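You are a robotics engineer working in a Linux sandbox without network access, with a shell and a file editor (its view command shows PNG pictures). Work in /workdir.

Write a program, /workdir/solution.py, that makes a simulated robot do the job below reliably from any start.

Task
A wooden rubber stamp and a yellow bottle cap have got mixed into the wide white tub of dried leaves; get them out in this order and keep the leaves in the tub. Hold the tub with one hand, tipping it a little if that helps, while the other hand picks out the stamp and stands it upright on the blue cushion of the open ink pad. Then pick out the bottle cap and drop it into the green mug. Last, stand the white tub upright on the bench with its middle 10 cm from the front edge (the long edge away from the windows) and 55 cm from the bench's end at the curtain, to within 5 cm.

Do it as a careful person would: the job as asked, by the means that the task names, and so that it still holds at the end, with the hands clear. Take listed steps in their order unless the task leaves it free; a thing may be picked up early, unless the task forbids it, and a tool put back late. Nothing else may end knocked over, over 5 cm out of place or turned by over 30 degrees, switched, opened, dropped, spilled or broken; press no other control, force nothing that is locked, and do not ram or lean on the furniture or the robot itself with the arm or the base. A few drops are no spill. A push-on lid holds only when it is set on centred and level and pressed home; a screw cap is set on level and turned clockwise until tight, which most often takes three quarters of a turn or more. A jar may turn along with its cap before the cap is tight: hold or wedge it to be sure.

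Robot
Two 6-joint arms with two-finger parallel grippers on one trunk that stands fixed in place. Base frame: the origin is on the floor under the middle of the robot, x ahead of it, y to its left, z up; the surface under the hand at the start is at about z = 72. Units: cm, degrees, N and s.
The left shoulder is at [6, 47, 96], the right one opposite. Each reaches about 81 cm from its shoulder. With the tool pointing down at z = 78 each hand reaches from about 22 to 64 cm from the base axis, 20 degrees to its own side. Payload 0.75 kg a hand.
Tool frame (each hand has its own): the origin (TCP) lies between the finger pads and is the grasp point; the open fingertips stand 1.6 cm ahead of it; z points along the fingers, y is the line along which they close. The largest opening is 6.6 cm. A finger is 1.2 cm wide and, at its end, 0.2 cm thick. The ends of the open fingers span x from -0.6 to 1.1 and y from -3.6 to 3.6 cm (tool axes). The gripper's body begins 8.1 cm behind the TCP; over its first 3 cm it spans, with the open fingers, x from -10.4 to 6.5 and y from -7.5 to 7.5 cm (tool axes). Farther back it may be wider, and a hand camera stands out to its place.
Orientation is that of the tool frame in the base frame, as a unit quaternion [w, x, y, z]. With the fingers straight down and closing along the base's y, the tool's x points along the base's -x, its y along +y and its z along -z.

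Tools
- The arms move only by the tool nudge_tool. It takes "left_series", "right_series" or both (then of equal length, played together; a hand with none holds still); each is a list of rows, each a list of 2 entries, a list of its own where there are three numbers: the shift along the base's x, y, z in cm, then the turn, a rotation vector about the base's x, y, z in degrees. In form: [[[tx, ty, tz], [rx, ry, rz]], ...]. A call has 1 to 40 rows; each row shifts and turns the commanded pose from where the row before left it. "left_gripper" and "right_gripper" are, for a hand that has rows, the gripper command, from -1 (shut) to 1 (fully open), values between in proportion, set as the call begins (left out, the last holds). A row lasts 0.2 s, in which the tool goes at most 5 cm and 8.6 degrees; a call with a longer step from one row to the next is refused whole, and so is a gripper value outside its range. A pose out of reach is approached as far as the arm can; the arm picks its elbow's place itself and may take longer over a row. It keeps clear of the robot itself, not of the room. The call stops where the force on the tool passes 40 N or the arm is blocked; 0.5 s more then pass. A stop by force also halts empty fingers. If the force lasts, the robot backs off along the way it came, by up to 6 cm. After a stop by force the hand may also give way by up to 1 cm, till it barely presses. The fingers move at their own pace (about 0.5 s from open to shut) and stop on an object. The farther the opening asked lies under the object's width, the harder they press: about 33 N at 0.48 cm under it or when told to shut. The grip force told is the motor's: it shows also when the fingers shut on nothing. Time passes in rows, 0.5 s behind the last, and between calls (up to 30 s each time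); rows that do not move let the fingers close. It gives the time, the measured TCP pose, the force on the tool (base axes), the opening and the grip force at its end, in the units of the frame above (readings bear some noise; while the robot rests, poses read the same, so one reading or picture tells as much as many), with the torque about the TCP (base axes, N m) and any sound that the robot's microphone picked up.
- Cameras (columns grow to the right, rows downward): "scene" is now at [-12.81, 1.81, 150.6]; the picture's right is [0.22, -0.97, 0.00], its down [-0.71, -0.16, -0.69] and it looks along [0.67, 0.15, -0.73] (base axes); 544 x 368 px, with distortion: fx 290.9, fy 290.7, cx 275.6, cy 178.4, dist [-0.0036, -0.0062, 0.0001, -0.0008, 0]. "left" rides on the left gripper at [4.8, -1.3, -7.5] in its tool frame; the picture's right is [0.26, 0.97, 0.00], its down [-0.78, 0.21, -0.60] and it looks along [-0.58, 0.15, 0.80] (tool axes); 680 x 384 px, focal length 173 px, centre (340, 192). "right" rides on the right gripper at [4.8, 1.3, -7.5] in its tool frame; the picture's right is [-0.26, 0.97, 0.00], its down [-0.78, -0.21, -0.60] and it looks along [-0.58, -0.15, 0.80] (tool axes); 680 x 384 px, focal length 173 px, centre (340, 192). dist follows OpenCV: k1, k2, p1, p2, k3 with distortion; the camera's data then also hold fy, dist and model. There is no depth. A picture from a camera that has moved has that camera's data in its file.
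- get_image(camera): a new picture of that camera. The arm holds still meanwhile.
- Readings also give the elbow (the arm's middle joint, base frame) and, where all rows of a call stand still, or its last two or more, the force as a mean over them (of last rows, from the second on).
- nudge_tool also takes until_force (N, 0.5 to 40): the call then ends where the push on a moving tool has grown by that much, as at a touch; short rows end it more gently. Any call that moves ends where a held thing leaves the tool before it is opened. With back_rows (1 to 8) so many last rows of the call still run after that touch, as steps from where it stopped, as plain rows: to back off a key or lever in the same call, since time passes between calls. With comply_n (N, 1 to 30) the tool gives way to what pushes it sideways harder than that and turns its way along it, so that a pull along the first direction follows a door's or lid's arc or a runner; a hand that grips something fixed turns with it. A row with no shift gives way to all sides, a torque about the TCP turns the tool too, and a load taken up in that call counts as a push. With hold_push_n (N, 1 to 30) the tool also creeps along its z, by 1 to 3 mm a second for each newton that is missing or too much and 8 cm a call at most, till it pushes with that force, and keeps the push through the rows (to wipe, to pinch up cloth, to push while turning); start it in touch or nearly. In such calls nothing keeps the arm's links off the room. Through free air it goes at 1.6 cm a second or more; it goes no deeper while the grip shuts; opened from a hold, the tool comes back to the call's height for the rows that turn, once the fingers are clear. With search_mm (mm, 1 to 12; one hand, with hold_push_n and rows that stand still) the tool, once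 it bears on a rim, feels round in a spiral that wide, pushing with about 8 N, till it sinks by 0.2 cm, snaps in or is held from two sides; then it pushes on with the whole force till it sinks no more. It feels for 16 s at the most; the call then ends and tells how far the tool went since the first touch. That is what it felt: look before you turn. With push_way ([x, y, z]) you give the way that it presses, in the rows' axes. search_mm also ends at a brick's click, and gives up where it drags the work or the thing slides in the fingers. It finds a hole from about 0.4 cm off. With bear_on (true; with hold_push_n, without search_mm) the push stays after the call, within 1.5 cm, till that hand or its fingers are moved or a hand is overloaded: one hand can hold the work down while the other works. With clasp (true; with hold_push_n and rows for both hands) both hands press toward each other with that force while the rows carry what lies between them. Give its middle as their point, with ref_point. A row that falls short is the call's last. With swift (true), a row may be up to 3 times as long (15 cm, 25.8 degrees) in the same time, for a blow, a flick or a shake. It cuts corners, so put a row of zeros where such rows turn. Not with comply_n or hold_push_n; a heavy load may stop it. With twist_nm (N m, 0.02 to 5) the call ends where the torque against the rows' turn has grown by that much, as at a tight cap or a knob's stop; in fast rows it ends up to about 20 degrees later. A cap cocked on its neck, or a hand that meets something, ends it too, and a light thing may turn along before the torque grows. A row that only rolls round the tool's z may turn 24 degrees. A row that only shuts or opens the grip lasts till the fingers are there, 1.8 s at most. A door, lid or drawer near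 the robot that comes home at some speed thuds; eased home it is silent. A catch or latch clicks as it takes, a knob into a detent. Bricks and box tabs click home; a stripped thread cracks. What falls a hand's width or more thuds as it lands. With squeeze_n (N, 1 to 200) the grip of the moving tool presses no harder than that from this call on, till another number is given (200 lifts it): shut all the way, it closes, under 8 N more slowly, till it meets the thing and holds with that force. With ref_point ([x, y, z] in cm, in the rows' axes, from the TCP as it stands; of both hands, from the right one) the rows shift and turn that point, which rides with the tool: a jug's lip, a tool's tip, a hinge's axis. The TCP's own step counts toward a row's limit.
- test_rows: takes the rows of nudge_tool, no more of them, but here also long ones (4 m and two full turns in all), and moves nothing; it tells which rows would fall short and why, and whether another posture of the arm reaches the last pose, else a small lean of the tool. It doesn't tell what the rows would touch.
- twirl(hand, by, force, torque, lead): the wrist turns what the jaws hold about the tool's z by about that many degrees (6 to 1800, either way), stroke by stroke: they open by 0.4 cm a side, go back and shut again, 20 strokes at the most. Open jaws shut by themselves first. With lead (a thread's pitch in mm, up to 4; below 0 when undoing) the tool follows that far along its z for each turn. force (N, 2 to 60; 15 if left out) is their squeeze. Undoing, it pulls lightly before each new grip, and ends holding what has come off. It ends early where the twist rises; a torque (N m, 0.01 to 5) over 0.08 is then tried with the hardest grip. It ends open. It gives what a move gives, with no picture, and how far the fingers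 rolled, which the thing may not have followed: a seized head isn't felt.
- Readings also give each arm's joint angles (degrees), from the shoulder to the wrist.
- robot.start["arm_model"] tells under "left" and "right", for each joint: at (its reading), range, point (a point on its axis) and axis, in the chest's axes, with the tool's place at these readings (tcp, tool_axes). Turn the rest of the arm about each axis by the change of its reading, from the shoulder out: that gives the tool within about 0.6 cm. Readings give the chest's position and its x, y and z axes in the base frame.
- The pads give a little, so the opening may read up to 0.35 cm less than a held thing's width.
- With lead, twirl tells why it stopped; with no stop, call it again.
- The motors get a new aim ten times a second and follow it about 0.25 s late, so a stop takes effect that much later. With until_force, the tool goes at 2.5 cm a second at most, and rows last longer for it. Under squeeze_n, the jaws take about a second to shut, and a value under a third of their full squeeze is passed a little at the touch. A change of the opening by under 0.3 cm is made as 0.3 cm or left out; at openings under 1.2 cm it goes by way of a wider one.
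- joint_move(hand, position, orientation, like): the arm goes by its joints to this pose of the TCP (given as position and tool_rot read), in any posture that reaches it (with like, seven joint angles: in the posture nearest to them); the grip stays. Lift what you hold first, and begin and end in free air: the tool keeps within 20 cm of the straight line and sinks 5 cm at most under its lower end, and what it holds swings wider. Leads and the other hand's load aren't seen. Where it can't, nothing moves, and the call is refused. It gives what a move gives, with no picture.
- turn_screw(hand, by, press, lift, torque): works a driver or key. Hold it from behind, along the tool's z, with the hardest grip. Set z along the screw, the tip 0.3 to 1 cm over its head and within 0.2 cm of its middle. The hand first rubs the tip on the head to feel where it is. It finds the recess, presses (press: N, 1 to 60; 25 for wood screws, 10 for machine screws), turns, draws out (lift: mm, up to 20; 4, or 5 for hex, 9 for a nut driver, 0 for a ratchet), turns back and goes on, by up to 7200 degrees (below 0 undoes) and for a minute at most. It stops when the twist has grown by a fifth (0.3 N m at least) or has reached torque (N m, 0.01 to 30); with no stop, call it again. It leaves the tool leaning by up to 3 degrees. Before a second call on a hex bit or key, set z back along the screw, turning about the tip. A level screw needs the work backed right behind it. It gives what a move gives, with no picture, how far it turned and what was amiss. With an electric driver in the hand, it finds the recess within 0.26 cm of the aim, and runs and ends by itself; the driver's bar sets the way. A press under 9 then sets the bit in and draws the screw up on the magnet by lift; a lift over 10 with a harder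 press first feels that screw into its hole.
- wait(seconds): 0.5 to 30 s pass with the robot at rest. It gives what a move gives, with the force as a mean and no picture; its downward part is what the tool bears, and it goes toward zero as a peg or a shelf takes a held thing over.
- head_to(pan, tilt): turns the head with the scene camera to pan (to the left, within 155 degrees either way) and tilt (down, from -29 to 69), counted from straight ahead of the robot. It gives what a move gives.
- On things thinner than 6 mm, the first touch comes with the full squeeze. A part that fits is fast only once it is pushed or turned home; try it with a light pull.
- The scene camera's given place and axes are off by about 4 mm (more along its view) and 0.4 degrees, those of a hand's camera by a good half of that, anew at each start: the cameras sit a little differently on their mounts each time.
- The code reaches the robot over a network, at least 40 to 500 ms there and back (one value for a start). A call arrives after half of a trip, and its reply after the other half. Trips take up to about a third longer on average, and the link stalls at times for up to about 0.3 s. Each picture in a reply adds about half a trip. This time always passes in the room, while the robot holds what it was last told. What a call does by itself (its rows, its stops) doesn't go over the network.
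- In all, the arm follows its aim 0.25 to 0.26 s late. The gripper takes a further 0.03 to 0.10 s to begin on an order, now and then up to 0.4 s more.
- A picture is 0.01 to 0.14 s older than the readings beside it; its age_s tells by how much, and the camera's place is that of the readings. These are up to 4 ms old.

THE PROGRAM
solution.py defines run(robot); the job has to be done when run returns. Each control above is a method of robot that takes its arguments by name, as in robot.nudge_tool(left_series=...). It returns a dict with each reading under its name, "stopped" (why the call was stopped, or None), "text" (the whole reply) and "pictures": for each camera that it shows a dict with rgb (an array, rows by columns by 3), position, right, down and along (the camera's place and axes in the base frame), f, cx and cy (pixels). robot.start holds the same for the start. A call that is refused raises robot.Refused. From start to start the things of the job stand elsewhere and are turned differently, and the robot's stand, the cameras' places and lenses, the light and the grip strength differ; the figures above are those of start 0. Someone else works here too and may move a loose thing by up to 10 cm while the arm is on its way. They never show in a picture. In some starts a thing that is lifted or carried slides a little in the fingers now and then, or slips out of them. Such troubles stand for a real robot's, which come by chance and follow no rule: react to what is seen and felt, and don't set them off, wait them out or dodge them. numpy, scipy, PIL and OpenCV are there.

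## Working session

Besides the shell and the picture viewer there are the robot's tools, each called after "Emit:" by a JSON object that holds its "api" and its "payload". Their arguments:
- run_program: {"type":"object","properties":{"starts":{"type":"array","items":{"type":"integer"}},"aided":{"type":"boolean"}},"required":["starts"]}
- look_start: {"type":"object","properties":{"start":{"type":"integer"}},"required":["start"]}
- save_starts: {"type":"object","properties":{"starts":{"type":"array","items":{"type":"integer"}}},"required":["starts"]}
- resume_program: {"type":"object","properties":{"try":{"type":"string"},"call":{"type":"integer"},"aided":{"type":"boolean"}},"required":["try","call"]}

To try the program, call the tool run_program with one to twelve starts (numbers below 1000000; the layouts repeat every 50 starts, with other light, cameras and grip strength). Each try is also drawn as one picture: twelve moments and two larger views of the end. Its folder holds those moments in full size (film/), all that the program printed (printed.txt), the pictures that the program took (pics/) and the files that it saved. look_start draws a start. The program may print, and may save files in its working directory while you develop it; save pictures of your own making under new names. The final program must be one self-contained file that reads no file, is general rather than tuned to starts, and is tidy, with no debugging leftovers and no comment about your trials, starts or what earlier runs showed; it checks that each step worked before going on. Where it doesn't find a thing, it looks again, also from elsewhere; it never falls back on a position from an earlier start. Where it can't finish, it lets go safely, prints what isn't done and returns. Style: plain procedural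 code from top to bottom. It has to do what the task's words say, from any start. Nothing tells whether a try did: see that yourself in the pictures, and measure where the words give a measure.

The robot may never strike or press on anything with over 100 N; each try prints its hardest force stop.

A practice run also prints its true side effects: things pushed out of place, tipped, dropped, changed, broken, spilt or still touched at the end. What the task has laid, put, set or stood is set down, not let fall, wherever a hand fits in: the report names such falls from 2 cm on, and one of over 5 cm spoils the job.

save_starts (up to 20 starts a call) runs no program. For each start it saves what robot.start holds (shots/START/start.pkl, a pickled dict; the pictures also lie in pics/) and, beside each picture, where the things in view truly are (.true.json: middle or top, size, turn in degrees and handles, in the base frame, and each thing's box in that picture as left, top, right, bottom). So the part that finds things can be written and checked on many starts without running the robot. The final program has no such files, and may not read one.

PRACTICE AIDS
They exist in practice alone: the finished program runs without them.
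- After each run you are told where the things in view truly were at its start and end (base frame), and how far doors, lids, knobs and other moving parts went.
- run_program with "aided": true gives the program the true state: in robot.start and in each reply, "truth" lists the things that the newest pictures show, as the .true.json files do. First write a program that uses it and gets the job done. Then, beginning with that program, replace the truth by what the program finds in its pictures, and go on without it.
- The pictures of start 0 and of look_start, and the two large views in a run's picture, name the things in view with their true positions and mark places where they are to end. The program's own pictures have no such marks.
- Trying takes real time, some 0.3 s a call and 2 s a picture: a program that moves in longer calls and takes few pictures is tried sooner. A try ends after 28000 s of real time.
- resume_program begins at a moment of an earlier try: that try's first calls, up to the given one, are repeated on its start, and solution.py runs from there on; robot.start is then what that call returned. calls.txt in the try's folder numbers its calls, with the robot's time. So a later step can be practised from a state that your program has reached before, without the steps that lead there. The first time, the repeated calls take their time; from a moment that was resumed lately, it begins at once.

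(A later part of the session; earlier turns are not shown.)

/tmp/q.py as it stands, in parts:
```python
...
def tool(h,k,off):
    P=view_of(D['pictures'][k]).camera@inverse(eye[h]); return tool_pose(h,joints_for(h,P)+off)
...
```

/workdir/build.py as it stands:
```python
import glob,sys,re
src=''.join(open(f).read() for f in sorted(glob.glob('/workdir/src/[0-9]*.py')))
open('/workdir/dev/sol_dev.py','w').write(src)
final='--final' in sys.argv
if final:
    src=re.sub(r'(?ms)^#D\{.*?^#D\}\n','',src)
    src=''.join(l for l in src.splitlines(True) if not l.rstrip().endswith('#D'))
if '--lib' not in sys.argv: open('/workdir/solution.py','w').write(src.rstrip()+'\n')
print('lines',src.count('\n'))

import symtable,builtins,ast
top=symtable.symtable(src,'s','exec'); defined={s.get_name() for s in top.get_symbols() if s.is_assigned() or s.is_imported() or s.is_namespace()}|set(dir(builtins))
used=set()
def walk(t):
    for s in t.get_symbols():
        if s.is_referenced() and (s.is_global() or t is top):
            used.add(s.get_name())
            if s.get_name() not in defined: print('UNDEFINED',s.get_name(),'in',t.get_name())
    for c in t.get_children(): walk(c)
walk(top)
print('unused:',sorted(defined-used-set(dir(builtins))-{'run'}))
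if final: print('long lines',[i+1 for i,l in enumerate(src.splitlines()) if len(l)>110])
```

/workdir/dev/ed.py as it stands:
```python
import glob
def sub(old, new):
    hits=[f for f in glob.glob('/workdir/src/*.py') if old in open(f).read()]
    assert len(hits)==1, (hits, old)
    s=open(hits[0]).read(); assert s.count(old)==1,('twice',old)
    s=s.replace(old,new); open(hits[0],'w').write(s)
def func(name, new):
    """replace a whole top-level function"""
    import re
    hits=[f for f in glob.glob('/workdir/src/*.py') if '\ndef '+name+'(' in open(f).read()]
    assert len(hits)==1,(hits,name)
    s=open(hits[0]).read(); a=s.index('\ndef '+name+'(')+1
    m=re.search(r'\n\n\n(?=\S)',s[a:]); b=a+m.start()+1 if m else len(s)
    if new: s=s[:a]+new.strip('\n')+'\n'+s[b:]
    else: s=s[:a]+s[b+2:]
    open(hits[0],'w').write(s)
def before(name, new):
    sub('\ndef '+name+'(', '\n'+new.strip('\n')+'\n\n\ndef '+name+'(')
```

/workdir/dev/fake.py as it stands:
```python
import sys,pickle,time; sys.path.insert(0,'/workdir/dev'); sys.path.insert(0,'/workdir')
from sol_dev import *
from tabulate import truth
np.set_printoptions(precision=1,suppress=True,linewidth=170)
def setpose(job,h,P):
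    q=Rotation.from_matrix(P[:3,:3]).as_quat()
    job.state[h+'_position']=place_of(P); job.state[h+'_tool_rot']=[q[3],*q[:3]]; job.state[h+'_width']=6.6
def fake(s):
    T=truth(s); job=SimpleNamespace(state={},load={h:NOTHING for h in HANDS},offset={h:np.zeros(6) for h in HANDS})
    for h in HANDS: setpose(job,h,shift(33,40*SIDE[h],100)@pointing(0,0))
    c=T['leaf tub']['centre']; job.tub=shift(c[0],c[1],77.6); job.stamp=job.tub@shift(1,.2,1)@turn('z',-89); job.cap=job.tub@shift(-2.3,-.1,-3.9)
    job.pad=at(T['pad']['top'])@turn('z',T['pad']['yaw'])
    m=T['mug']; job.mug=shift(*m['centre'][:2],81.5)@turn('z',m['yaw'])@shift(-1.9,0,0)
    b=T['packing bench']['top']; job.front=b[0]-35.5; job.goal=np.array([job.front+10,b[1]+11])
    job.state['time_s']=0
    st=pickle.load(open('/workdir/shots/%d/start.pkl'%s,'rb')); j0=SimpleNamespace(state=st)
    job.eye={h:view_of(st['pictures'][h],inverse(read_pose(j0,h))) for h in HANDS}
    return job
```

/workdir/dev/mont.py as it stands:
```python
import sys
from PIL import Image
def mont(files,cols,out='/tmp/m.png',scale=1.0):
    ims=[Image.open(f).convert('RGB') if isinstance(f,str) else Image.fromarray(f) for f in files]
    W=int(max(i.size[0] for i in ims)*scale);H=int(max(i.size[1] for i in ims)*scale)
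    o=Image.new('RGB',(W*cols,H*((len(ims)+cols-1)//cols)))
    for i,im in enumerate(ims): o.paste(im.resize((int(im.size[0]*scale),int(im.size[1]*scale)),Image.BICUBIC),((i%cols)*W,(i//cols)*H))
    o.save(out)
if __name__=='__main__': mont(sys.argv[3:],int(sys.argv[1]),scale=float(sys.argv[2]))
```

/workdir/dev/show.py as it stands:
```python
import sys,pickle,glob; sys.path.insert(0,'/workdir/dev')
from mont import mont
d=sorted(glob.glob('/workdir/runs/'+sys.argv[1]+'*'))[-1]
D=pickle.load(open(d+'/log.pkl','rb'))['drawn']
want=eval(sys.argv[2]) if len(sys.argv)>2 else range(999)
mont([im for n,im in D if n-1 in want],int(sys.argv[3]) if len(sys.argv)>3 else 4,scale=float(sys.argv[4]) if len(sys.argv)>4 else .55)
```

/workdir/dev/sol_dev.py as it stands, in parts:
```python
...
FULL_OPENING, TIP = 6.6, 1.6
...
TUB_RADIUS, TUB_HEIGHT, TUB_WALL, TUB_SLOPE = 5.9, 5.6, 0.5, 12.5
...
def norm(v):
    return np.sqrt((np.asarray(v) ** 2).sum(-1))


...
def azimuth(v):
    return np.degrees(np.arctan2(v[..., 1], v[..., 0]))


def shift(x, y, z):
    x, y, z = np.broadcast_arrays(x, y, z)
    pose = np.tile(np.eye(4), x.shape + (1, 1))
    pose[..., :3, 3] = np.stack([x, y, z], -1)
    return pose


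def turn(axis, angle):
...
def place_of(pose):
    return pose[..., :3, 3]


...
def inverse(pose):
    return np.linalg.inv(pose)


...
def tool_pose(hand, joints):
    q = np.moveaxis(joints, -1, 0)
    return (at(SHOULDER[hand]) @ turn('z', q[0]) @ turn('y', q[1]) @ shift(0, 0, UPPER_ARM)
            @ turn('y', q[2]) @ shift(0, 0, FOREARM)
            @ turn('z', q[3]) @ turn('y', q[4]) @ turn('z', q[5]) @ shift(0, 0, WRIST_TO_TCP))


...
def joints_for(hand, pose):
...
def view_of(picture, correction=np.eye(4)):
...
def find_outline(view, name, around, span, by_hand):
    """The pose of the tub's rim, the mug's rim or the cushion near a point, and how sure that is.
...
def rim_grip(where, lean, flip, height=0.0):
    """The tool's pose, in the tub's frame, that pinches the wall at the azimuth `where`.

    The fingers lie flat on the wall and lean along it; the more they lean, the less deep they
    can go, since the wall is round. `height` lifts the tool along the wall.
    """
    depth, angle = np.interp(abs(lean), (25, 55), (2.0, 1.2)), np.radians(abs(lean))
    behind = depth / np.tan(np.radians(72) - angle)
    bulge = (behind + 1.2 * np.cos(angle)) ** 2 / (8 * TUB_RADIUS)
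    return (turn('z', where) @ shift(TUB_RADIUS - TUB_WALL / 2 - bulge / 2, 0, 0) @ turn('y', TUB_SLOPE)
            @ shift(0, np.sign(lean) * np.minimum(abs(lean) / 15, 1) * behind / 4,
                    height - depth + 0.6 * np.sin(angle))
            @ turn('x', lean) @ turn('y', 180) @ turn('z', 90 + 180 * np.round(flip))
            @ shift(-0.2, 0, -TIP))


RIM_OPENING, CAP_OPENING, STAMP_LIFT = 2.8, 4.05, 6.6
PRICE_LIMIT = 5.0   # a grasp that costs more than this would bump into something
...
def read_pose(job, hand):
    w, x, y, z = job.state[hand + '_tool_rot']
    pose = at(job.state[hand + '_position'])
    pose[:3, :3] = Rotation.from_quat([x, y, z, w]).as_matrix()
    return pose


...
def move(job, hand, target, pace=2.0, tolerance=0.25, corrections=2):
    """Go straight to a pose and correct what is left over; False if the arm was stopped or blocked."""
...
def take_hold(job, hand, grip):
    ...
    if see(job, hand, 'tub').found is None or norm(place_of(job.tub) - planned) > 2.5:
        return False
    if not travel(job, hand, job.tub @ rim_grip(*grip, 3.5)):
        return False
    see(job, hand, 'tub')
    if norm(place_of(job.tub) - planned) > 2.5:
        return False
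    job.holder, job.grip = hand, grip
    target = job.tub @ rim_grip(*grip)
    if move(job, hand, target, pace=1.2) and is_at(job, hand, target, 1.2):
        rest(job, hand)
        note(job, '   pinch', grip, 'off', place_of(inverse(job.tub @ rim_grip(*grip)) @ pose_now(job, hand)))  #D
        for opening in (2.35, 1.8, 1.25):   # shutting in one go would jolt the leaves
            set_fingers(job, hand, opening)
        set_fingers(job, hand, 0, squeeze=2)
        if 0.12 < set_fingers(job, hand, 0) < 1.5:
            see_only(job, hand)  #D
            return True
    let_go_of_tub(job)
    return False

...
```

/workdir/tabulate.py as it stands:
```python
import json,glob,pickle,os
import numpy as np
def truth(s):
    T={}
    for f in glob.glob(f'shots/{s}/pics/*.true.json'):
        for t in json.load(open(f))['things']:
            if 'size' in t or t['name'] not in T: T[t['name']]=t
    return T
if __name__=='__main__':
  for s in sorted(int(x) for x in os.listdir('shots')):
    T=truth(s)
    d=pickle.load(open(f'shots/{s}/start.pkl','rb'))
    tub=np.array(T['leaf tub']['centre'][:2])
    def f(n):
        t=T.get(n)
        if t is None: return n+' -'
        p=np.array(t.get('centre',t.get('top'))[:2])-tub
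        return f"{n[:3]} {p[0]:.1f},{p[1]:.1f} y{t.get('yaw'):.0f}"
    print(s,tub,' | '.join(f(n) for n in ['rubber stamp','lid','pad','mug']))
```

```bash
cd /workdir && awk '$1>120 && $1<182' runs/037_start36/log.txt | cut -c1-170; python dev/show.py 037_start36 "[16,18,19,20,23,24]" 2 1.0; cat runs/037_start36/calls.txt | awk '$2>130 && $2<140'
```

```text
121.3    move right 0 left [0.03 0.22 -0.40] [-0.30 -0.09 0.39]
121.3    see right tub pic 16 [0.20 -0.50 -0.25] share 0.78
121.3       learn right err [-0.20 0.50 0.25 0.09 -1.14] offs [-0.52 -0.50 0.46 1.82 -0.88 0.46]
121.3    cap [42.4 1.21 73.1] from tub [-2.23 -0.42] share 0.67 score 274.1
121.3 plan cap True 79.7 [15.9 0.00 0.05 -0.50 -45.0 49.1 0.11 0.00 0.00 0.00]
121.3 plan moved cap 0.39 [0.03 23.5 0.97 0.00 -19.8 -56.9 0.34 -4.37 -6.88 -88.6]
121.3 carry hand=right grip=[-118.0 -2.52 0.04] end=[40.2 -5.27] yaw=-88.8 bow=0.27 price=0.00
128.2    fingers right 2.80 -> 2.79 0.20 None
128.2 survey tub [44.6 1.76 77.6] share 0.73
128.2 survey mug [31.7 -25.7 81.6] share 0.80
128.2 survey pad [33.2 23.3 73.4] share 0.81
128.2    glance tub [-3.08 -0.13 10.9 -0.93] 0.76
131.2    see right tub pic 18 [0.35 0.04 -0.02] share 0.89
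131.2       learn right err [-0.35 -0.04 0.02 0.19 0.01] offs [-0.44 -0.63 0.65 1.98 -0.84 0.35]
133.5    see right tub pic 19 [0.01 -0.01 0.05] share 0.77
133.5       learn right err [-0.01 0.01 -0.05 -0.19 0.29] offs [-0.41 -0.58 0.62 1.84 -0.80 0.29]
135.7    move right 0 left [0.50 -0.07 1.24] [0.76 -0.88 -0.06]
137.1    move right 1 left [0.59 0.22 1.17] [1.36 -1.33 -0.50]
138.4    move right 2 left [0.63 0.30 1.13] [1.10 -0.91 -0.41]
139.5    fingers right 2.80 -> 2.81 0.20 None
141.2    move right 0 left [-1.31 -0.80 -3.62] [-2.78 2.58 0.44]
149.2    move right 0 left [-0.12 -0.20 -0.29] [-0.51 1.03 -0.22]
155.8    move right 0 left [0.05 0.02 -0.84] [-0.63 0.20 0.44]
157.0    move right 1 left [-0.02 0.07 -0.20] [-0.12 -0.09 0.33]
157.0    see right tub pic 20 [-0.54 -0.87 -0.04] share 0.72
157.0       learn right err [0.54 0.87 0.04 0.13 -0.24] offs [-0.43 -0.26 -0.01 2.05 -0.95 -0.16]
157.0    cap [42.1 0.91 73.1] from tub [-2.27 -0.23] share 0.67 score 270.9
157.0 plan cap True 67.3 [19.8 0.00 0.39 -0.49 -28.0 50.4 0.99 0.00 0.00 0.00]
157.0 plan moved cap 0.66 [0.16 23.2 0.72 0.14 -15.7 -49.4 0.16 -3.32 -7.20 -83.1]
157.0 carry hand=right grip=[-123.6 0.18 0.28] end=[41.0 -6.06] yaw=-83.2 bow=-0.01 price=0.00
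163.6    fingers right 2.80 -> 2.79 0.10 None
163.6 survey tub [44.4 0.97 77.6] share 0.71
163.6 survey mug [31.7 -25.7 81.6] share 0.83
163.6 survey pad [33.1 23.3 73.4] share 0.80
163.6    glance tub [-3.63 0.39 11.3 -0.92] 0.78
166.6    see right tub pic 22 [0.26 0.10 0.08] share 0.98
166.6       learn right err [-0.26 -0.10 -0.08 0.13 0.52] offs [-0.33 -0.26 0.08 1.96 -0.77 -0.14]
168.9    see right tub pic 23 [0.02 -0.02 0.02] share 0.73
168.9       learn right err [-0.02 0.02 -0.02 -0.12 0.42] offs [-0.29 -0.24 0.03 1.82 -0.66 -0.19]
171.3    move right 0 left [0.42 -0.09 1.21] [0.70 -0.86 -0.28]
172.6    move right 1 left [-0.41 -0.39 -1.34] [-0.88 0.76 0.05]
173.9    move right 2 left [-0.28 -0.17 -0.90] [-1.09 0.84 0.19]
174.9    pinch [-123.6 0.18 0.28] off [-0.12 0.37 0.78]
176.2    fingers right 2.35 -> 2.30 0.00 None
177.4    fingers right 1.80 -> 1.81 0.00 None
178.7    fingers right 1.25 -> 1.20 0.10 None
180.1    fingers right 0 -> 0.40 11.2 None
181.2    fingers right 0 -> 0.40 11.6 None
66 131.2 s nudge_tool
67 131.5 s get_image
68 133.5 s nudge_tool
69 133.8 s get_image
70 135.7 s nudge_tool
71 137.1 s nudge_tool
72 138.4 s nudge_tool
73 139.5 s nudge_tool
```

View /tmp/m.png

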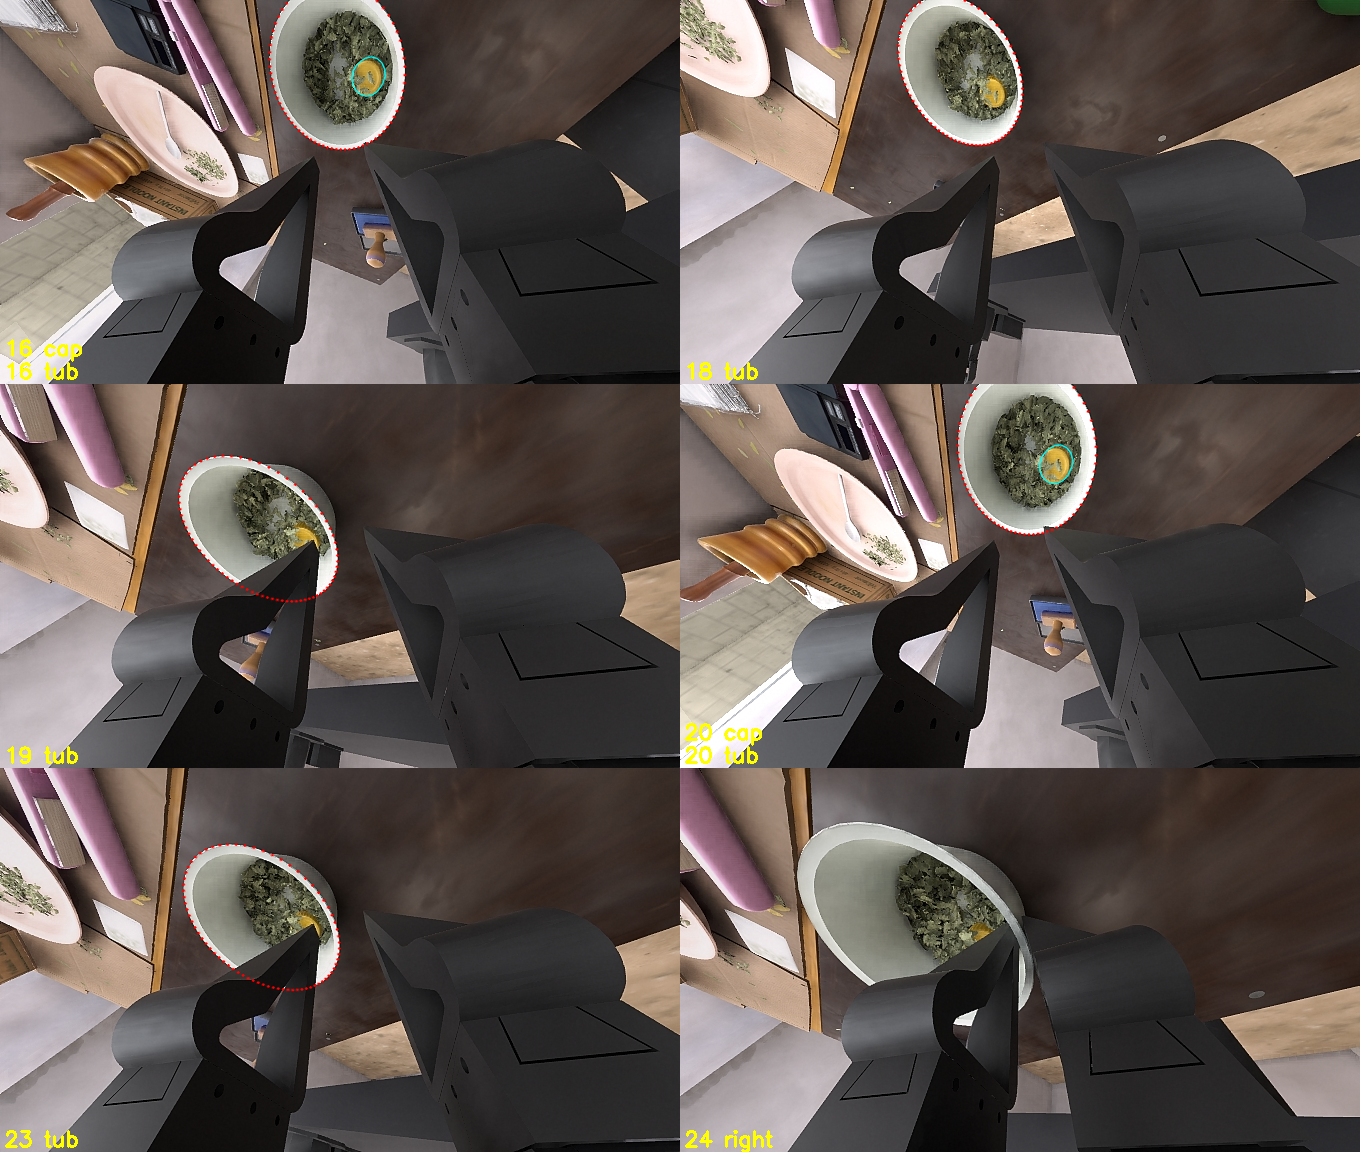

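```bash
cd /workdir && cat > solution.py <<'E'
import re
def show(r, tag):
    s = str(r.get('truth'))
    print(tag, r.get('right_position'), r.get('right_force'), [m.group(0)[8:] for m in re.finditer(r"'name': '(leaf tub)'.{0,120}", s)])
def run(robot):
    show(robot.start, 'start')
    show(robot.get_image(camera='right'), 'img')
    robot.get_image(camera='scene')
E
```

```text
(no output)
```

Emit:
{"api": "resume_program", "payload": {"try": "037_start36", "call": 70, "aided": true}}

```text
start 36: the program ran to its end; ended at 136 s after 2 calls; force stops 0; side effects: leaf tub is still touched; picture: runs/044_start36/film.png
truly, at the start (base frame, cm): leaf tub middle [44.6, 1.1, 74.8], turned -90.0 degrees; rubber stamp middle [45.6, 1.3, 76.3], turned -89.0 degrees; pad top [33.2, 23.4, 73.4], turned 24.0 degrees; lid middle [42.3, 1.0, 73.0], turned -90.0 degrees; mug middle [29.6, -24.9, 76.7], turned 159.0 degrees; packing bench top [58.5, -11.0, 72.0], turned -90.0 degrees; ink pad middle [31.7, 26.7, 72.8], turned 24.0 degrees; crimping iron jaw middle [60.1, 5.7, 73.5], turned to 16.0 degrees (shut 16.0, open 0.0); unsealed tea bag middle [59.9, 21.3, 72.5], its own corners [[62.1, 25.3, 72.6], [56.7, 24.6, 72.6], [57.7, 17.6, 72.5], [63.1, 18.4, 72.5]], 100% lying open; mini crimping iron middle [63.2, 3.8, 73.5], turned 93.0 degrees
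truly, at the end (base frame, cm): leaf tub middle [45.3, 2.8, 74.7], turned -85.0 degrees; rubber stamp middle [33.2, 23.6, 77.3], turned -152.0 degrees; pad top [33.2, 23.4, 73.4], turned 24.0 degrees; lid middle [43.1, 2.4, 73.0], turned -89.0 degrees; mug middle [29.6, -24.9, 76.7], turned 159.0 degrees; crimping iron jaw middle [60.1, 5.7, 73.5], turned to 16.0 degrees (shut 16.0, open 0.0); dried leaf middle [57.4, 12.6, 72.4], turned 45.0 degrees; mini crimping iron middle [63.2, 3.8, 73.5], turned 93.0 degrees; dried leaf middle [58.6, 13.8, 72.4], turned 8.0 degrees; scale lid middle [70.8, -2.7, 73.9], turned to 180.0 degrees (shut 0.0, open 180.0); pocket scale middle [71.4, 3.3, 73.2], turned -96.0 degrees; ink pad middle [31.7, 26.7, 72.8], turned 24.0 degrees; unsealed tea bag middle [59.9, 21.3, 72.5], its own corners [[62.1, 25.3, 72.6], [56.7, 24.6, 72.6], [57.7, 17.6, 72.5], [63.1, 18.4, 72.5]], 100% lying open; leaf sack middle [72.7, -25.7, 90.8], turned -90.0 degrees; plastic spoon middle [76.9, 17.6, 73.0], turned 71.0 degrees; plastic plate middle [76.5, 21.0, 73.4], turned -90.0 degrees
truly, parts that move: crimping iron jaw turns from 16 (shut) to 0 (open) degrees: 16 at the start, 16 to 16 on the way, 16 at the end; scale lid turns from 0 (shut) to 180 (open) degrees: 180 at the start, 180 to 180 on the way, 180 at the end
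start [42.47, -3.35, 78.13] [-11.5, -16.7, 16.0] ["'leaf tub', 'centre': [45.3, 2.8, 74.8], 'size': [11.8, 11.8, 5.6], 'yaw': -85.0, 'tilt': 0, 'foot_top_z': [71.9, 77.6]}, {'name':"]
img None None ["'leaf tub', 'centre': [45.3, 2.8, 74.7], 'size': [11.8, 11.8, 5.6], 'yaw': -85.0, 'tilt': 0, 'foot_top_z': [71.9, 77.6]}, {'name':"]
```

```bash
cd /workdir && python - <<'E'
import cv2,glob,numpy as np,pickle
d=pickle.load(open('runs/037_start36/log.pkl','rb'))
a=np.asarray(d['pictures'][19]['rgb'])[...,::-1]
fs=sorted(glob.glob('runs/044_start36/pics/*.png')); print(fs)
l=cv2.imread([f for f in fs if 'right' in f][-1])
g=lambda im:(255*(im/255.)**0.7).astype(np.uint8)
top=np.hstack([cv2.resize(g(x[20:280,140:440]),None,fx=2.5,fy=2.5,interpolation=cv2.INTER_CUBIC) for x in (a,l)])
cv2.imwrite('/tmp/m.png',top)
E
grep -h -B3 "pinch\|BLOCK\|STOPPED" runs/03[37]_*/log.txt | grep "move .* 0 left\|pinch\|STOP" | cut -c1-110 | head -120
```

```text
['runs/044_start36/pics/090_right.png', 'runs/044_start36/pics/091_scene.png']
 60.5    move right 0 left [0.08 -0.14 -0.13] [0.08 0.19 -0.21]
 61.7    pinch [-153.4 0.03 0.89] off [-0.15 -0.00 0.17]
120.7    move right 0 left [-0.09 -0.06 -0.11] [-0.40 0.03 -0.41]
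121.8    pinch [-128.1 -37.0 0.58] off [-0.03 -0.10 0.09]
236.5    move left 0 left [-0.29 0.19 -0.45] [0.32 0.13 -0.03]
240.4    pinch [20.3 -44.6 0.26] off [-0.06 0.10 -0.03]
328.2    move left 0 left [-0.02 0.38 -0.20] [0.20 0.01 -0.21]
330.6    pinch [149.3 0.02 0.77] off [-0.11 0.17 0.06]
 38.6    move right 0 left [-0.08 0.05 0.01] [0.01 -0.19 0.15]
 39.4    pinch [-140.6 -32.0 0.66] off [0.04 0.08 0.13]
134.0    move right 0 left [-0.09 0.06 -0.03] [0.14 -0.35 0.06]
134.8    pinch [-75.1 13.5 0.66] off [0.10 0.14 0.14]
186.7    move right 0 left [0.01 0.03 -0.24] [0.12 -0.08 -0.09]
187.6    pinch [-36.6 0.01 0.53] off [0.01 0.01 0.25]
241.1    move left 0 left [-0.13 0.31 -0.37] [0.37 0.46 -0.22]
242.9    pinch [140.0 -51.3 0.94] off [0.08 0.07 0.03]
314.4    move right 0 left [-0.29 -0.02 -0.25] [-0.50 0.28 0.21]
316.4    pinch [-58.5 0.02 0.81] off [0.11 0.40 -0.03]
 48.8    move right 0 left [-0.04 -0.03 -0.03] [-0.20 -0.42 -0.27]
 49.6    pinch [-136.1 -38.7 0.60] off [-0.01 -0.03 0.02]
142.0    move right 0 left [-0.40 -0.18 -0.69] [-0.50 0.68 0.19]
143.8    pinch [-84.0 0.24 0.59] off [-0.12 0.06 0.02]
192.7    move right 0 left [0.08 -0.13 -0.15] [-0.18 -0.23 0.20]
193.4    pinch [-84.5 5.71 0.59] off [-0.02 0.14 0.17]
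246.7    move left 0 left [-0.20 0.05 -0.27] [-0.32 0.08 -0.03]
248.5    pinch [29.6 -56.9 0.38] off [-0.17 -0.26 0.05]
314.3    move right 0 left [-0.03 0.01 -0.66] [-0.33 0.63 -0.10]
317.0    pinch [-159.9 -0.03 0.59] off [0.23 0.05 0.04]
 37.9    move right 0 left [0.01 0.02 -0.50] [-0.65 -0.12 -0.05]
 40.8    pinch [-168.0 -50.3 0.76] off [-0.04 -0.10 -0.01]
173.3    move left 0 left [-0.18 0.24 -0.22] [0.49 0.30 0.27]
175.2    pinch [-140.5 1.58 0.82] off [-0.01 0.05 0.22]
232.7    move left 0 left [-0.28 0.43 -0.76] [0.60 0.63 -0.13]
234.5    pinch [148.5 -51.5 0.79] off [0.01 -0.00 0.08]
307.8    move right 0 left [-0.19 -0.01 -0.19] [0.36 0.10 0.11]
309.9    pinch [-31.4 0.02 0.75] off [-0.03 0.02 0.07]
 37.0    move right 0 left [-0.12 -0.12 -0.22] [-0.09 0.24 0.09]
 39.8    pinch [-167.4 -34.6 0.72] off [0.11 0.01 0.03]
150.5    move left 0 left [-0.01 0.21 0.02] [0.20 -0.33 0.05]
151.2    pinch [-156.0 0.36 0.73] off [0.05 0.07 0.07]
209.1    move left 0 left [-0.15 0.43 -0.32] [-0.01 -0.04 -0.03]
210.8    pinch [-134.2 -39.0 0.13] off [0.07 -0.17 0.01]
233.6 STOPPED right stopped in row 6 (right hand): the force on the tool passed its limit at 40 N (the reading
275.0    move right 0 left [-0.05 -0.07 -0.15] [0.22 0.04 -0.52]
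276.0    pinch [18.3 -0.11 0.63] off [0.03 -0.12 0.20]
 59.2    move right 0 left [0.03 -0.01 -0.02] [0.47 0.08 -0.01]
 60.0    pinch [-108.6 3.90 0.23] off [0.12 -0.01 0.02]
116.7    move right 0 left [-0.19 -0.28 -0.25] [0.12 0.40 0.20]
118.5    pinch [-101.9 46.1 0.47] off [-0.07 -0.03 0.13]
215.0    move right 0 left [0.03 -0.40 -0.10] [-0.31 0.02 -0.30]
216.7    pinch [-150.4 -2.01 0.29] off [0.06 -0.05 0.02]
263.3    move left 0 left [-0.15 -0.18 -0.15] [-0.14 0.15 -0.51]
265.0    pinch [138.5 -48.5 0.45] off [-0.13 -0.17 0.08]
336.8    move right 0 left [0.03 -0.15 0.12] [-0.11 -0.18 -0.11]
337.6    pinch [-51.6 -0.02 0.36] off [0.08 0.08 -0.14]
 42.3    move right 0 left [0.09 0.06 -0.20] [0.06 0.01 0.09]
 43.3    pinch [-140.7 -31.6 0.83] off [-0.16 0.15 0.15]
140.7    move right 0 left [-0.21 -0.37 -0.38] [-0.73 0.24 0.39]
142.9    pinch [-139.4 -4.35 0.42] off [0.08 -0.19 0.09]
200.5    move left 0 left [-0.03 0.16 -0.20] [-0.11 0.14 -0.26]
202.7    pinch [146.5 -57.3 0.21] off [0.14 0.09 0.07]
279.0    move right 0 left [-0.28 -0.13 -0.05] [0.25 -0.15 -0.24]
282.4    pinch [-8.92 0.02 0.64] off [-0.17 0.00 -0.03]
 39.8    move left 0 left [-0.10 0.11 -0.43] [0.28 0.25 0.12]
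 42.0    pinch [165.8 1.65 0.26] off [0.00 -0.18 0.14]
 99.5    move right 0 left [0.00 -0.38 -0.30] [-0.22 -0.20 0.03]
101.7    pinch [-87.8 45.6 0.30] off [-0.14 0.02 0.03]
243.6    move left 0 left [-0.15 0.62 -0.37] [0.51 0.50 0.15]
245.8    pinch [-166.8 0.04 0.76] off [0.06 0.27 0.15]
320.8    move left 0 left [-0.09 0.38 -0.29] [0.48 -0.02 -0.10]
323.1    pinch [-91.0 3.76 0.58] off [-0.17 0.03 0.17]
385.9    move left 0 left [-0.19 0.34 -0.30] [0.49 -0.04 0.05]
388.1    pinch [-1.08 7.60 0.53] off [-0.09 0.08 0.17]
451.9    move left 0 left [-0.12 0.18 -0.46] [0.35 0.33 -0.09]
455.3    pinch [66.6 2.63 0.87] off [0.04 0.29 -0.13]
 35.9    move left 0 left [0.23 -0.28 1.42] [-1.17 -0.98 0.01]
 38.6 STOPPED left stopped in row 3 (left hand): the force on the tool passed its limit at 40 N (the readings 
 76.5    move right 0 left [-0.24 -0.02 0.16] [0.20 -0.36 -0.32]
 78.4    pinch [-153.5 -44.8 0.55] off [-0.06 0.10 -0.02]
175.9    move right 0 left [0.25 -0.32 0.09] [-0.22 -0.17 0.24]
177.8    pinch [-120.0 -0.07 0.34] off [-0.03 -0.08 0.09]
233.1    move left 0 left [-0.11 -0.01 0.20] [-0.22 0.00 -0.36]
233.9    pinch [-190.1 -55.2 0.20] off [-0.14 -0.18 -0.17]
300.5    move right 0 left [0.02 -0.05 -0.86] [-0.27 0.49 -0.40]
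303.8    pinch [-54.9 -0.03 0.90] off [-0.09 0.03 -0.10]
 42.6    move right 0 left [-0.04 -0.08 -0.24] [-0.22 -0.02 0.19]
 44.6    pinch [-91.2 51.2 0.11] off [-0.10 0.04 0.09]
142.1    move right 0 left [-0.19 -0.47 -0.33] [-0.56 0.20 0.14]
144.1    pinch [-146.3 -4.40 0.31] off [0.03 -0.10 0.09]
196.9    move left 0 left [-0.03 0.17 -0.29] [0.44 0.10 -0.52]
198.8    pinch [160.8 -51.5 0.10] off [0.08 -0.07 -0.01]
267.8    move right 0 left [-0.33 -0.11 -0.24] [-0.10 0.32 -0.14]
269.8    pinch [13.4 -0.02 0.69] off [-0.12 0.07 0.01]
 40.1    move right 0 left [0.00 -0.02 -0.13] [-0.08 -0.23 -0.26]
 41.0    pinch [-143.6 -35.8 0.74] off [-0.09 -0.03 0.12]
171.3    move right 0 left [0.42 -0.09 1.21] [0.70 -0.86 -0.28]
174.9    pinch [-123.6 0.18 0.28] off [-0.12 0.37 0.78]
232.4    move left 0 left [-0.16 0.02 -0.18] [0.02 0.11 -0.36]
233.4    pinch [-196.5 -55.5 0.34] off [0.29 0.07 -0.03]
310.3    move right 0 left [0.03 -0.01 -0.00] [0.23 0.12 -0.21]
311.2    pinch [-26.1 -0.02 0.39] off [0.03 -0.03 0.06]
 35.1    move left 0 left [0.24 0.32 -0.14] [0.02 -0.56 -0.04]
 37.4    pinch [117.1 -7.72 0.65] off [-0.02 0.10 0.16]
 93.8    move right 0 left [0.10 -0.01 -0.28] [-0.30 0.43 -0.01]
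 97.1    pinch [-168.1 -39.8 0.99] off [-0.02 -0.14 0.13]
209.1    move left 0 left [-0.10 0.02 -0.01] [-0.28 0.03 0.06]
210.0    pinch [133.1 10.6 0.02] off [-0.02 -0.15 0.03]
264.0    move left 0 left [-0.06 0.05 -0.11] [-0.17 -0.02 -0.28]
265.0    pinch [44.3 -54.9 0.16] off [0.16 0.01 0.02]
341.6    move right 0 left [-0.71 -0.13 -0.59] [-0.58 0.61 -0.37]
345.1    pinch [-95.9 0.05 0.70] off [-0.21 0.08 -0.32]
 48.9    move right 0 left [-0.17 -0.07 -0.63] [-0.51 0.30 0.09]
 51.7    pinch [-125.5 -0.22 0.73] off [-0.02 0.06 -0.07]
 99.3    move right 0 left [0.01 -0.18 -0.12] [-0.17 -0.06 -0.38]
100.1    pinch [-168.3 -52.9 0.50] off [0.10 -0.01 -0.06]
203.0    move left 0 left [-0.01 0.25 -0.38] [0.16 0.02 -0.09]
205.7    pinch [136.1 0.19 0.18] off [0.09 0.18 0.15]
258.6    move left 0 left [-0.14 0.20 -0.42] [0.59 0.13 -0.02]
261.4    pinch [-151.5 -44.6 0.12] off [0.19 0.14 0.14]
327.2    move left 0 left [-0.07 0.04 0.02] [-0.18 0.10 -0.13]
```

View /tmp/m.png

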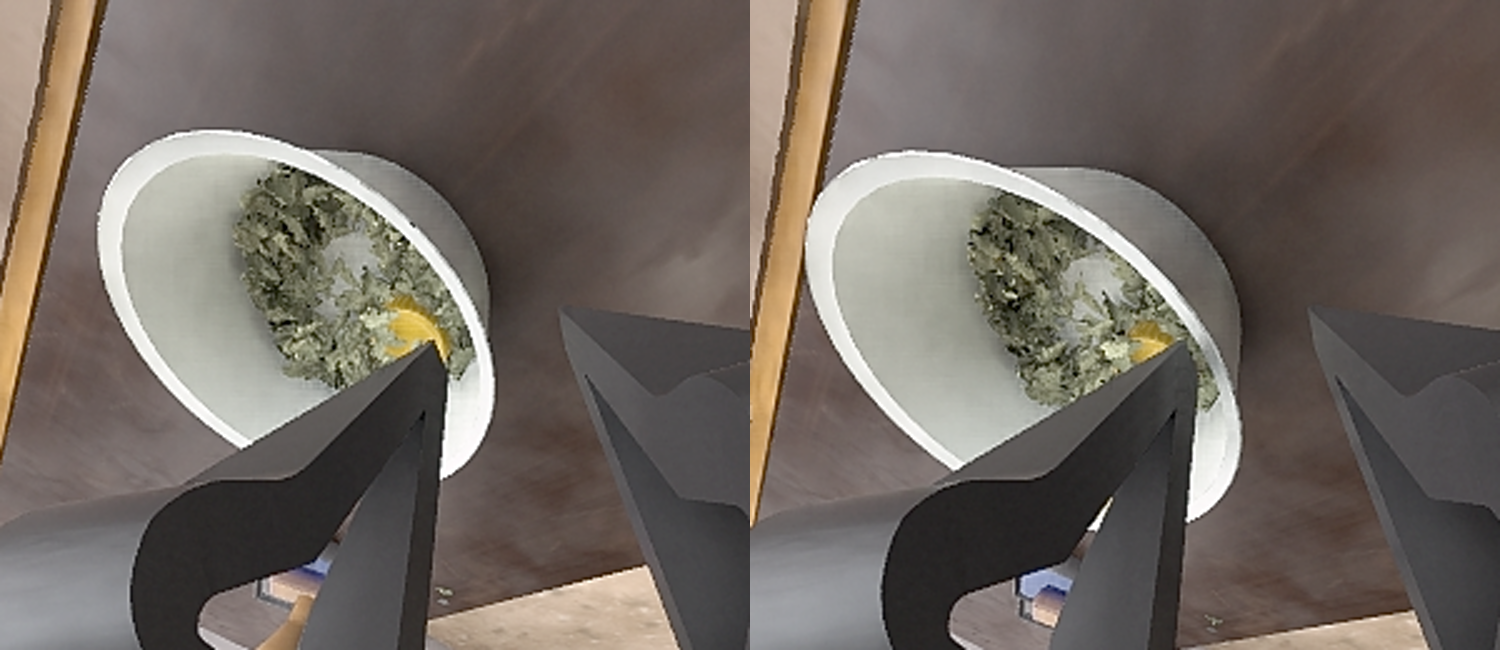

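```bash
cd /workdir && cat > dev/t29.py <<'E'
import sys,re,pickle,glob; sys.path.insert(0,'/workdir/dev')
from fake import *
np.set_printoptions(precision=2,suppress=True,linewidth=170)
nums=lambda s:[float(v) for v in re.findall(r'-?\d+\.?\d*',s)]
for run in sorted(glob.glob('/workdir/runs/%s_*'%sys.argv[1])):
    s=int(run.split('start')[1]); L=open(run+'/log.txt').read().split('\n')
    d=pickle.load(open(run+'/log.pkl','rb')); st=pickle.load(open('/workdir/shots/%d/start.pkl'%s,'rb')); j0=SimpleNamespace(state=st)
    for i,l in enumerate(L):
        if 'glance tub' not in l: continue
        sees=[k for k in range(i,min(i+14,len(L))) if ' see ' in L[k] and 'tub' in L[k]][:2]
        if len(sees)<2: continue
        k=sees[1]; hand=L[k].split()[2]; pic=int(re.search(r'pic (\d+)',L[k]).group(1))
        if 'move' not in L[k+2]: continue
        eye=view_of(st['pictures'][hand],inverse(read_pose(j0,hand))).camera
        v=view_of(d['pictures'][pic]); read=v.camera@inverse(eye)
        offs=np.array(nums(L[k+1].split('offs')[1])); tool=tool_pose(hand,joints_for(hand,read)+offs)
        v=view_of(d['pictures'][pic],tool@inverse(read))
        tip=place_of(tool@shift(.2,0,TIP)); sv=[x for x in L[:i] if 'survey tub' in x][-1]; c=np.array(nums(sv.split('[')[1])[:3])
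        pose,sh=find_outline(v,'tub',c,3,True); rel=tip-place_of(pose); u=rel[:2]/norm(rel[:2])
        radial=norm(rel[:2])-(5.65+np.tan(np.radians(12.5))*rel[2])
        e=np.array(nums(L[k+2].split('[')[1]))
        pin=[x for x in L[k:k+7] if 'pinch' in x]; g=nums(pin[0].split('[')[1]) if pin else None
        print(s,hand[0],L[k][:5],'hover radial %5.2f h %.2f'%(radial,rel[2]),'| end radial %5.2f z %5.2f'%(e[:2]@u-0.22*e[2],e[2]),'lean',g and round(g[1]),'flip',g and round(g[2]),'az %4d'%azimuth(rel),'<<<' if e[2]>0.9 else '')
E
python dev/t29.py "03[37]"
```

```text
26 r  57.8 hover radial  0.31 h 1.10 | end radial  0.03 z -0.13 lean 0 flip 1 az -150 
26 r 118.0 hover radial  0.27 h 1.83 | end radial  0.13 z -0.11 lean -37 flip 1 az -136 
26 l 233.9 hover radial -0.05 h 2.21 | end radial -0.17 z -0.45 lean -45 flip 0 az    5 
26 l 325.4 hover radial  0.37 h 1.57 | end radial  0.27 z -0.20 lean 0 flip 1 az  146 
27 r  36.7 hover radial  0.07 h 1.99 | end radial  0.04 z  0.01 lean -32 flip 1 az -148 
27 r 132.1 hover radial  0.19 h 1.61 | end radial -0.08 z -0.03 lean 14 flip 1 az  -71 
27 r 184.8 hover radial  0.26 h 1.20 | end radial  0.02 z -0.24 lean 0 flip 1 az -133 
27 l 239.1 hover radial  0.05 h 2.13 | end radial  0.34 z -0.37 lean -51 flip 1 az   73 
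27 r 312.4 hover radial  0.35 h 1.03 | end radial  0.20 z -0.25 lean 0 flip 1 az -115 
28 r  46.8 hover radial -0.10 h 2.38 | end radial  0.06 z -0.03 lean -39 flip 1 az -150 
28 r 140.2 hover radial  0.47 h 1.28 | end radial  0.33 z -0.69 lean 0 flip 1 az  -89 
28 r 190.8 hover radial  0.23 h 1.30 | end radial -0.02 z -0.15 lean 6 flip 1 az -169 
28 l 244.9 hover radial  0.43 h 2.33 | end radial -0.03 z -0.27 lean -57 flip 0 az   49 
28 r 312.3 hover radial  0.16 h 0.73 | end radial  0.15 z -0.66 lean 0 flip 1 az -122 
29 r  35.9 hover radial  0.30 h 1.89 | end radial  0.10 z -0.50 lean -50 flip 1 az  177 
29 l 171.2 hover radial -0.44 h 1.32 | end radial  0.06 z -0.22 lean 2 flip 1 az -144 
29 l 230.4 hover radial  0.42 h 2.50 | end radial  0.33 z -0.76 lean -52 flip 1 az   51 
29 r 305.9 hover radial  0.24 h 1.35 | end radial  0.11 z -0.19 lean 0 flip 1 az -108 
30 r  35.2 hover radial  0.31 h 1.72 | end radial  0.17 z -0.22 lean -35 flip 1 az -179 
30 l 148.6 hover radial -0.17 h 1.25 | end radial -0.07 z  0.02 lean 0 flip 1 az -160 
30 l 207.0 hover radial -0.15 h 2.21 | end radial  0.52 z -0.32 lean -39 flip 0 az   98 
30 r 273.2 hover radial  0.09 h 1.21 | end radial  0.11 z -0.15 lean 0 flip 1 az  -96 
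31 r  57.4 hover radial  0.43 h 1.32 | end radial  0.00 z -0.02 lean 4 flip 0 az -110 
31 r 114.7 hover radial  0.32 h 2.68 | end radial  0.33 z -0.25 lean 46 flip 0 az  -89 
31 r 213.1 hover radial  0.27 h 1.25 | end radial  0.21 z -0.10 lean -2 flip 0 az -148 
31 l 261.4 hover radial -0.05 h 2.37 | end radial -0.18 z -0.15 lean -48 flip 0 az   72 
31 r 335.0 hover radial  0.12 h 1.14 | end radial  0.11 z  0.12 lean 0 flip 0 az -106 
32 r  39.8 hover radial -0.14 h 1.89 | end radial -0.06 z -0.20 lean -32 flip 1 az -147 
32 r 138.4 hover radial  0.89 h 1.30 | end radial  0.49 z -0.38 lean -4 flip 0 az -138 
32 l 198.2 hover radial -0.19 h 2.75 | end radial  0.19 z -0.20 lean -57 flip 0 az   71 
32 r 276.6 hover radial  0.13 h 1.15 | end radial  0.10 z -0.05 lean 0 flip 1 az  -82 
33 l  37.4 hover radial  0.25 h 1.04 | end radial  0.22 z -0.43 lean 2 flip 0 az  163 
33 r  97.1 hover radial  0.08 h 2.46 | end radial  0.44 z -0.30 lean 46 flip 0 az  -83 
33 l 241.2 hover radial  0.26 h 1.30 | end radial  0.13 z -0.37 lean 0 flip 1 az -170 
33 l 318.3 hover radial  0.27 h 1.42 | end radial  0.08 z -0.29 lean 4 flip 1 az -169 
33 l 383.5 hover radial -0.03 h 1.57 | end radial  0.10 z -0.30 lean 8 flip 1 az -155 
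33 l 449.5 hover radial  0.34 h 1.48 | end radial  0.28 z -0.46 lean 3 flip 1 az  158 
34 l  33.7 hover radial  0.60 h 1.56 | end radial -0.67 z  1.42 lean None flip None az  131 <<<
34 r  74.5 hover radial  0.37 h 2.25 | end radial  0.19 z  0.16 lean -45 flip 1 az -157 
34 r 173.9 hover radial  0.46 h 1.49 | end radial  0.13 z  0.09 lean 0 flip 0 az -120 
34 l 231.0 hover radial -0.13 h 2.98 | end radial -0.07 z  0.20 lean -55 flip 0 az   82 
34 r 298.5 hover radial  0.10 h 0.70 | end radial  0.21 z -0.86 lean 0 flip 1 az -135 
35 r  40.5 hover radial -0.10 h 2.15 | end radial  0.13 z -0.24 lean 51 flip 0 az  -82 
35 r 140.1 hover radial  0.60 h 1.43 | end radial  0.49 z -0.33 lean -4 flip 0 az -146 
35 l 194.8 hover radial  0.16 h 2.28 | end radial  0.22 z -0.29 lean -52 flip 0 az   71 
35 r 265.6 hover radial  0.19 h 1.33 | end radial  0.07 z -0.24 lean 0 flip 1 az  -75 
36 r  37.9 hover radial  0.17 h 1.85 | end radial  0.04 z -0.13 lean -36 flip 1 az -148 
36 r 133.5 hover radial  0.51 h 1.34 | end radial -0.44 z  1.24 lean None flip None az -117 <<<
36 r 168.9 hover radial  0.42 h 1.25 | end radial -0.41 z  1.21 lean 0 flip 0 az -122 <<<
36 l 230.2 hover radial -0.13 h 2.57 | end radial  0.01 z -0.18 lean -56 flip 0 az   72 
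36 r 308.1 hover radial -0.22 h 1.62 | end radial -0.00 z -0.00 lean 0 flip 0 az -110 
37 l  33.0 hover radial  0.18 h 1.50 | end radial  0.24 z -0.14 lean -8 flip 1 az  111 
37 r  91.6 hover radial  0.03 h 1.73 | end radial -0.04 z -0.28 lean -40 flip 1 az -172 
37 l 206.9 hover radial -0.02 h 1.48 | end radial  0.09 z -0.01 lean 11 flip 0 az  136 
37 l 261.8 hover radial -0.12 h 2.58 | end radial  0.04 z -0.11 lean -55 flip 0 az   58 
37 r 339.4 hover radial  0.70 h 1.22 | end radial  0.08 z -0.59 lean 0 flip 1 az  -75 
38 r  47.1 hover radial  0.01 h 0.84 | end radial  0.30 z -0.63 lean 0 flip 1 az -127 
38 r  97.4 hover radial -0.30 h 2.15 | end radial  0.01 z -0.12 lean -53 flip 0 az  178 
38 l 201.1 hover radial  0.29 h 0.89 | end radial  0.26 z -0.38 lean 0 flip 0 az  138 
38 l 256.8 hover radial  0.45 h 1.73 | end radial  0.30 z -0.42 lean -45 flip 0 az   93 
38 l 325.3 hover radial  0.28 h 1.22 | end radial  0.01 z  0.02 lean 0 flip 0 az   73 
39 l  34.0 hover radial  0.19 h 1.69 | end radial  0.61 z -0.37 lean 0 flip 1 az  121 
39 r  99.5 hover radial -0.09 h 2.40 | end radial  0.49 z -0.32 lean 45 flip 0 az  -87 
39 l 222.0 hover radial -0.30 h 1.53 | end radial -0.04 z -0.56 lean 4 flip 1 az -134 
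39 l 294.8 hover radial -0.02 h 2.64 | end radial  0.03 z -0.11 lean -53 flip 0 az   14 
39 l 380.6 hover radial  0.34 h 0.93 | end radial  0.13 z -0.03 lean 0 flip 0 az   99 
```

```bash
cd /workdir && cat > /tmp/e.py <<'E'
import sys; sys.path.insert(0,'/workdir/dev')
from ed import *
sub("""    can go, since the wall is round. `height` lifts the tool along the wall.
""","""    can go, since the wall is round. `height` lifts the tool along the wall and a little inward,
    since the arm drifts outward on its way down.
""")
sub("""    return (turn('z', where) @ shift(TUB_RADIUS - TUB_WALL / 2 - bulge / 2, 0, 0) @ turn('y', TUB_SLOPE)
            @ shift(0, np.sign""","""    return (turn('z', where) @ shift(TUB_RADIUS - TUB_WALL / 2 - bulge / 2, 0, 0) @ turn('y', TUB_SLOPE)
            @ shift(-0.06 * height, np.sign""")
sub("RIM_OPENING, CAP_OPENING, STAMP_LIFT = 2.8,","RIM_OPENING, CAP_OPENING, STAMP_LIFT = 3.1,")
sub("""    target = job.tub @ rim_grip(*grip)
    if move(""","""    target = job.tub @ rim_grip(*grip)
    move(job, hand, job.tub @ rim_grip(*grip, 3.3), pace=1.2, tolerance=0.3, corrections=1)
    if move(""")
sub("for opening in (2.35, 1.8, 1.25):   # shutting in one go would jolt the leaves","for opening in (2.5, 1.85, 1.25):   # step by step, so that the light tub is not slapped")
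E
python /tmp/e.py && python build.py
```

```text
lines 1644
unused: []
```

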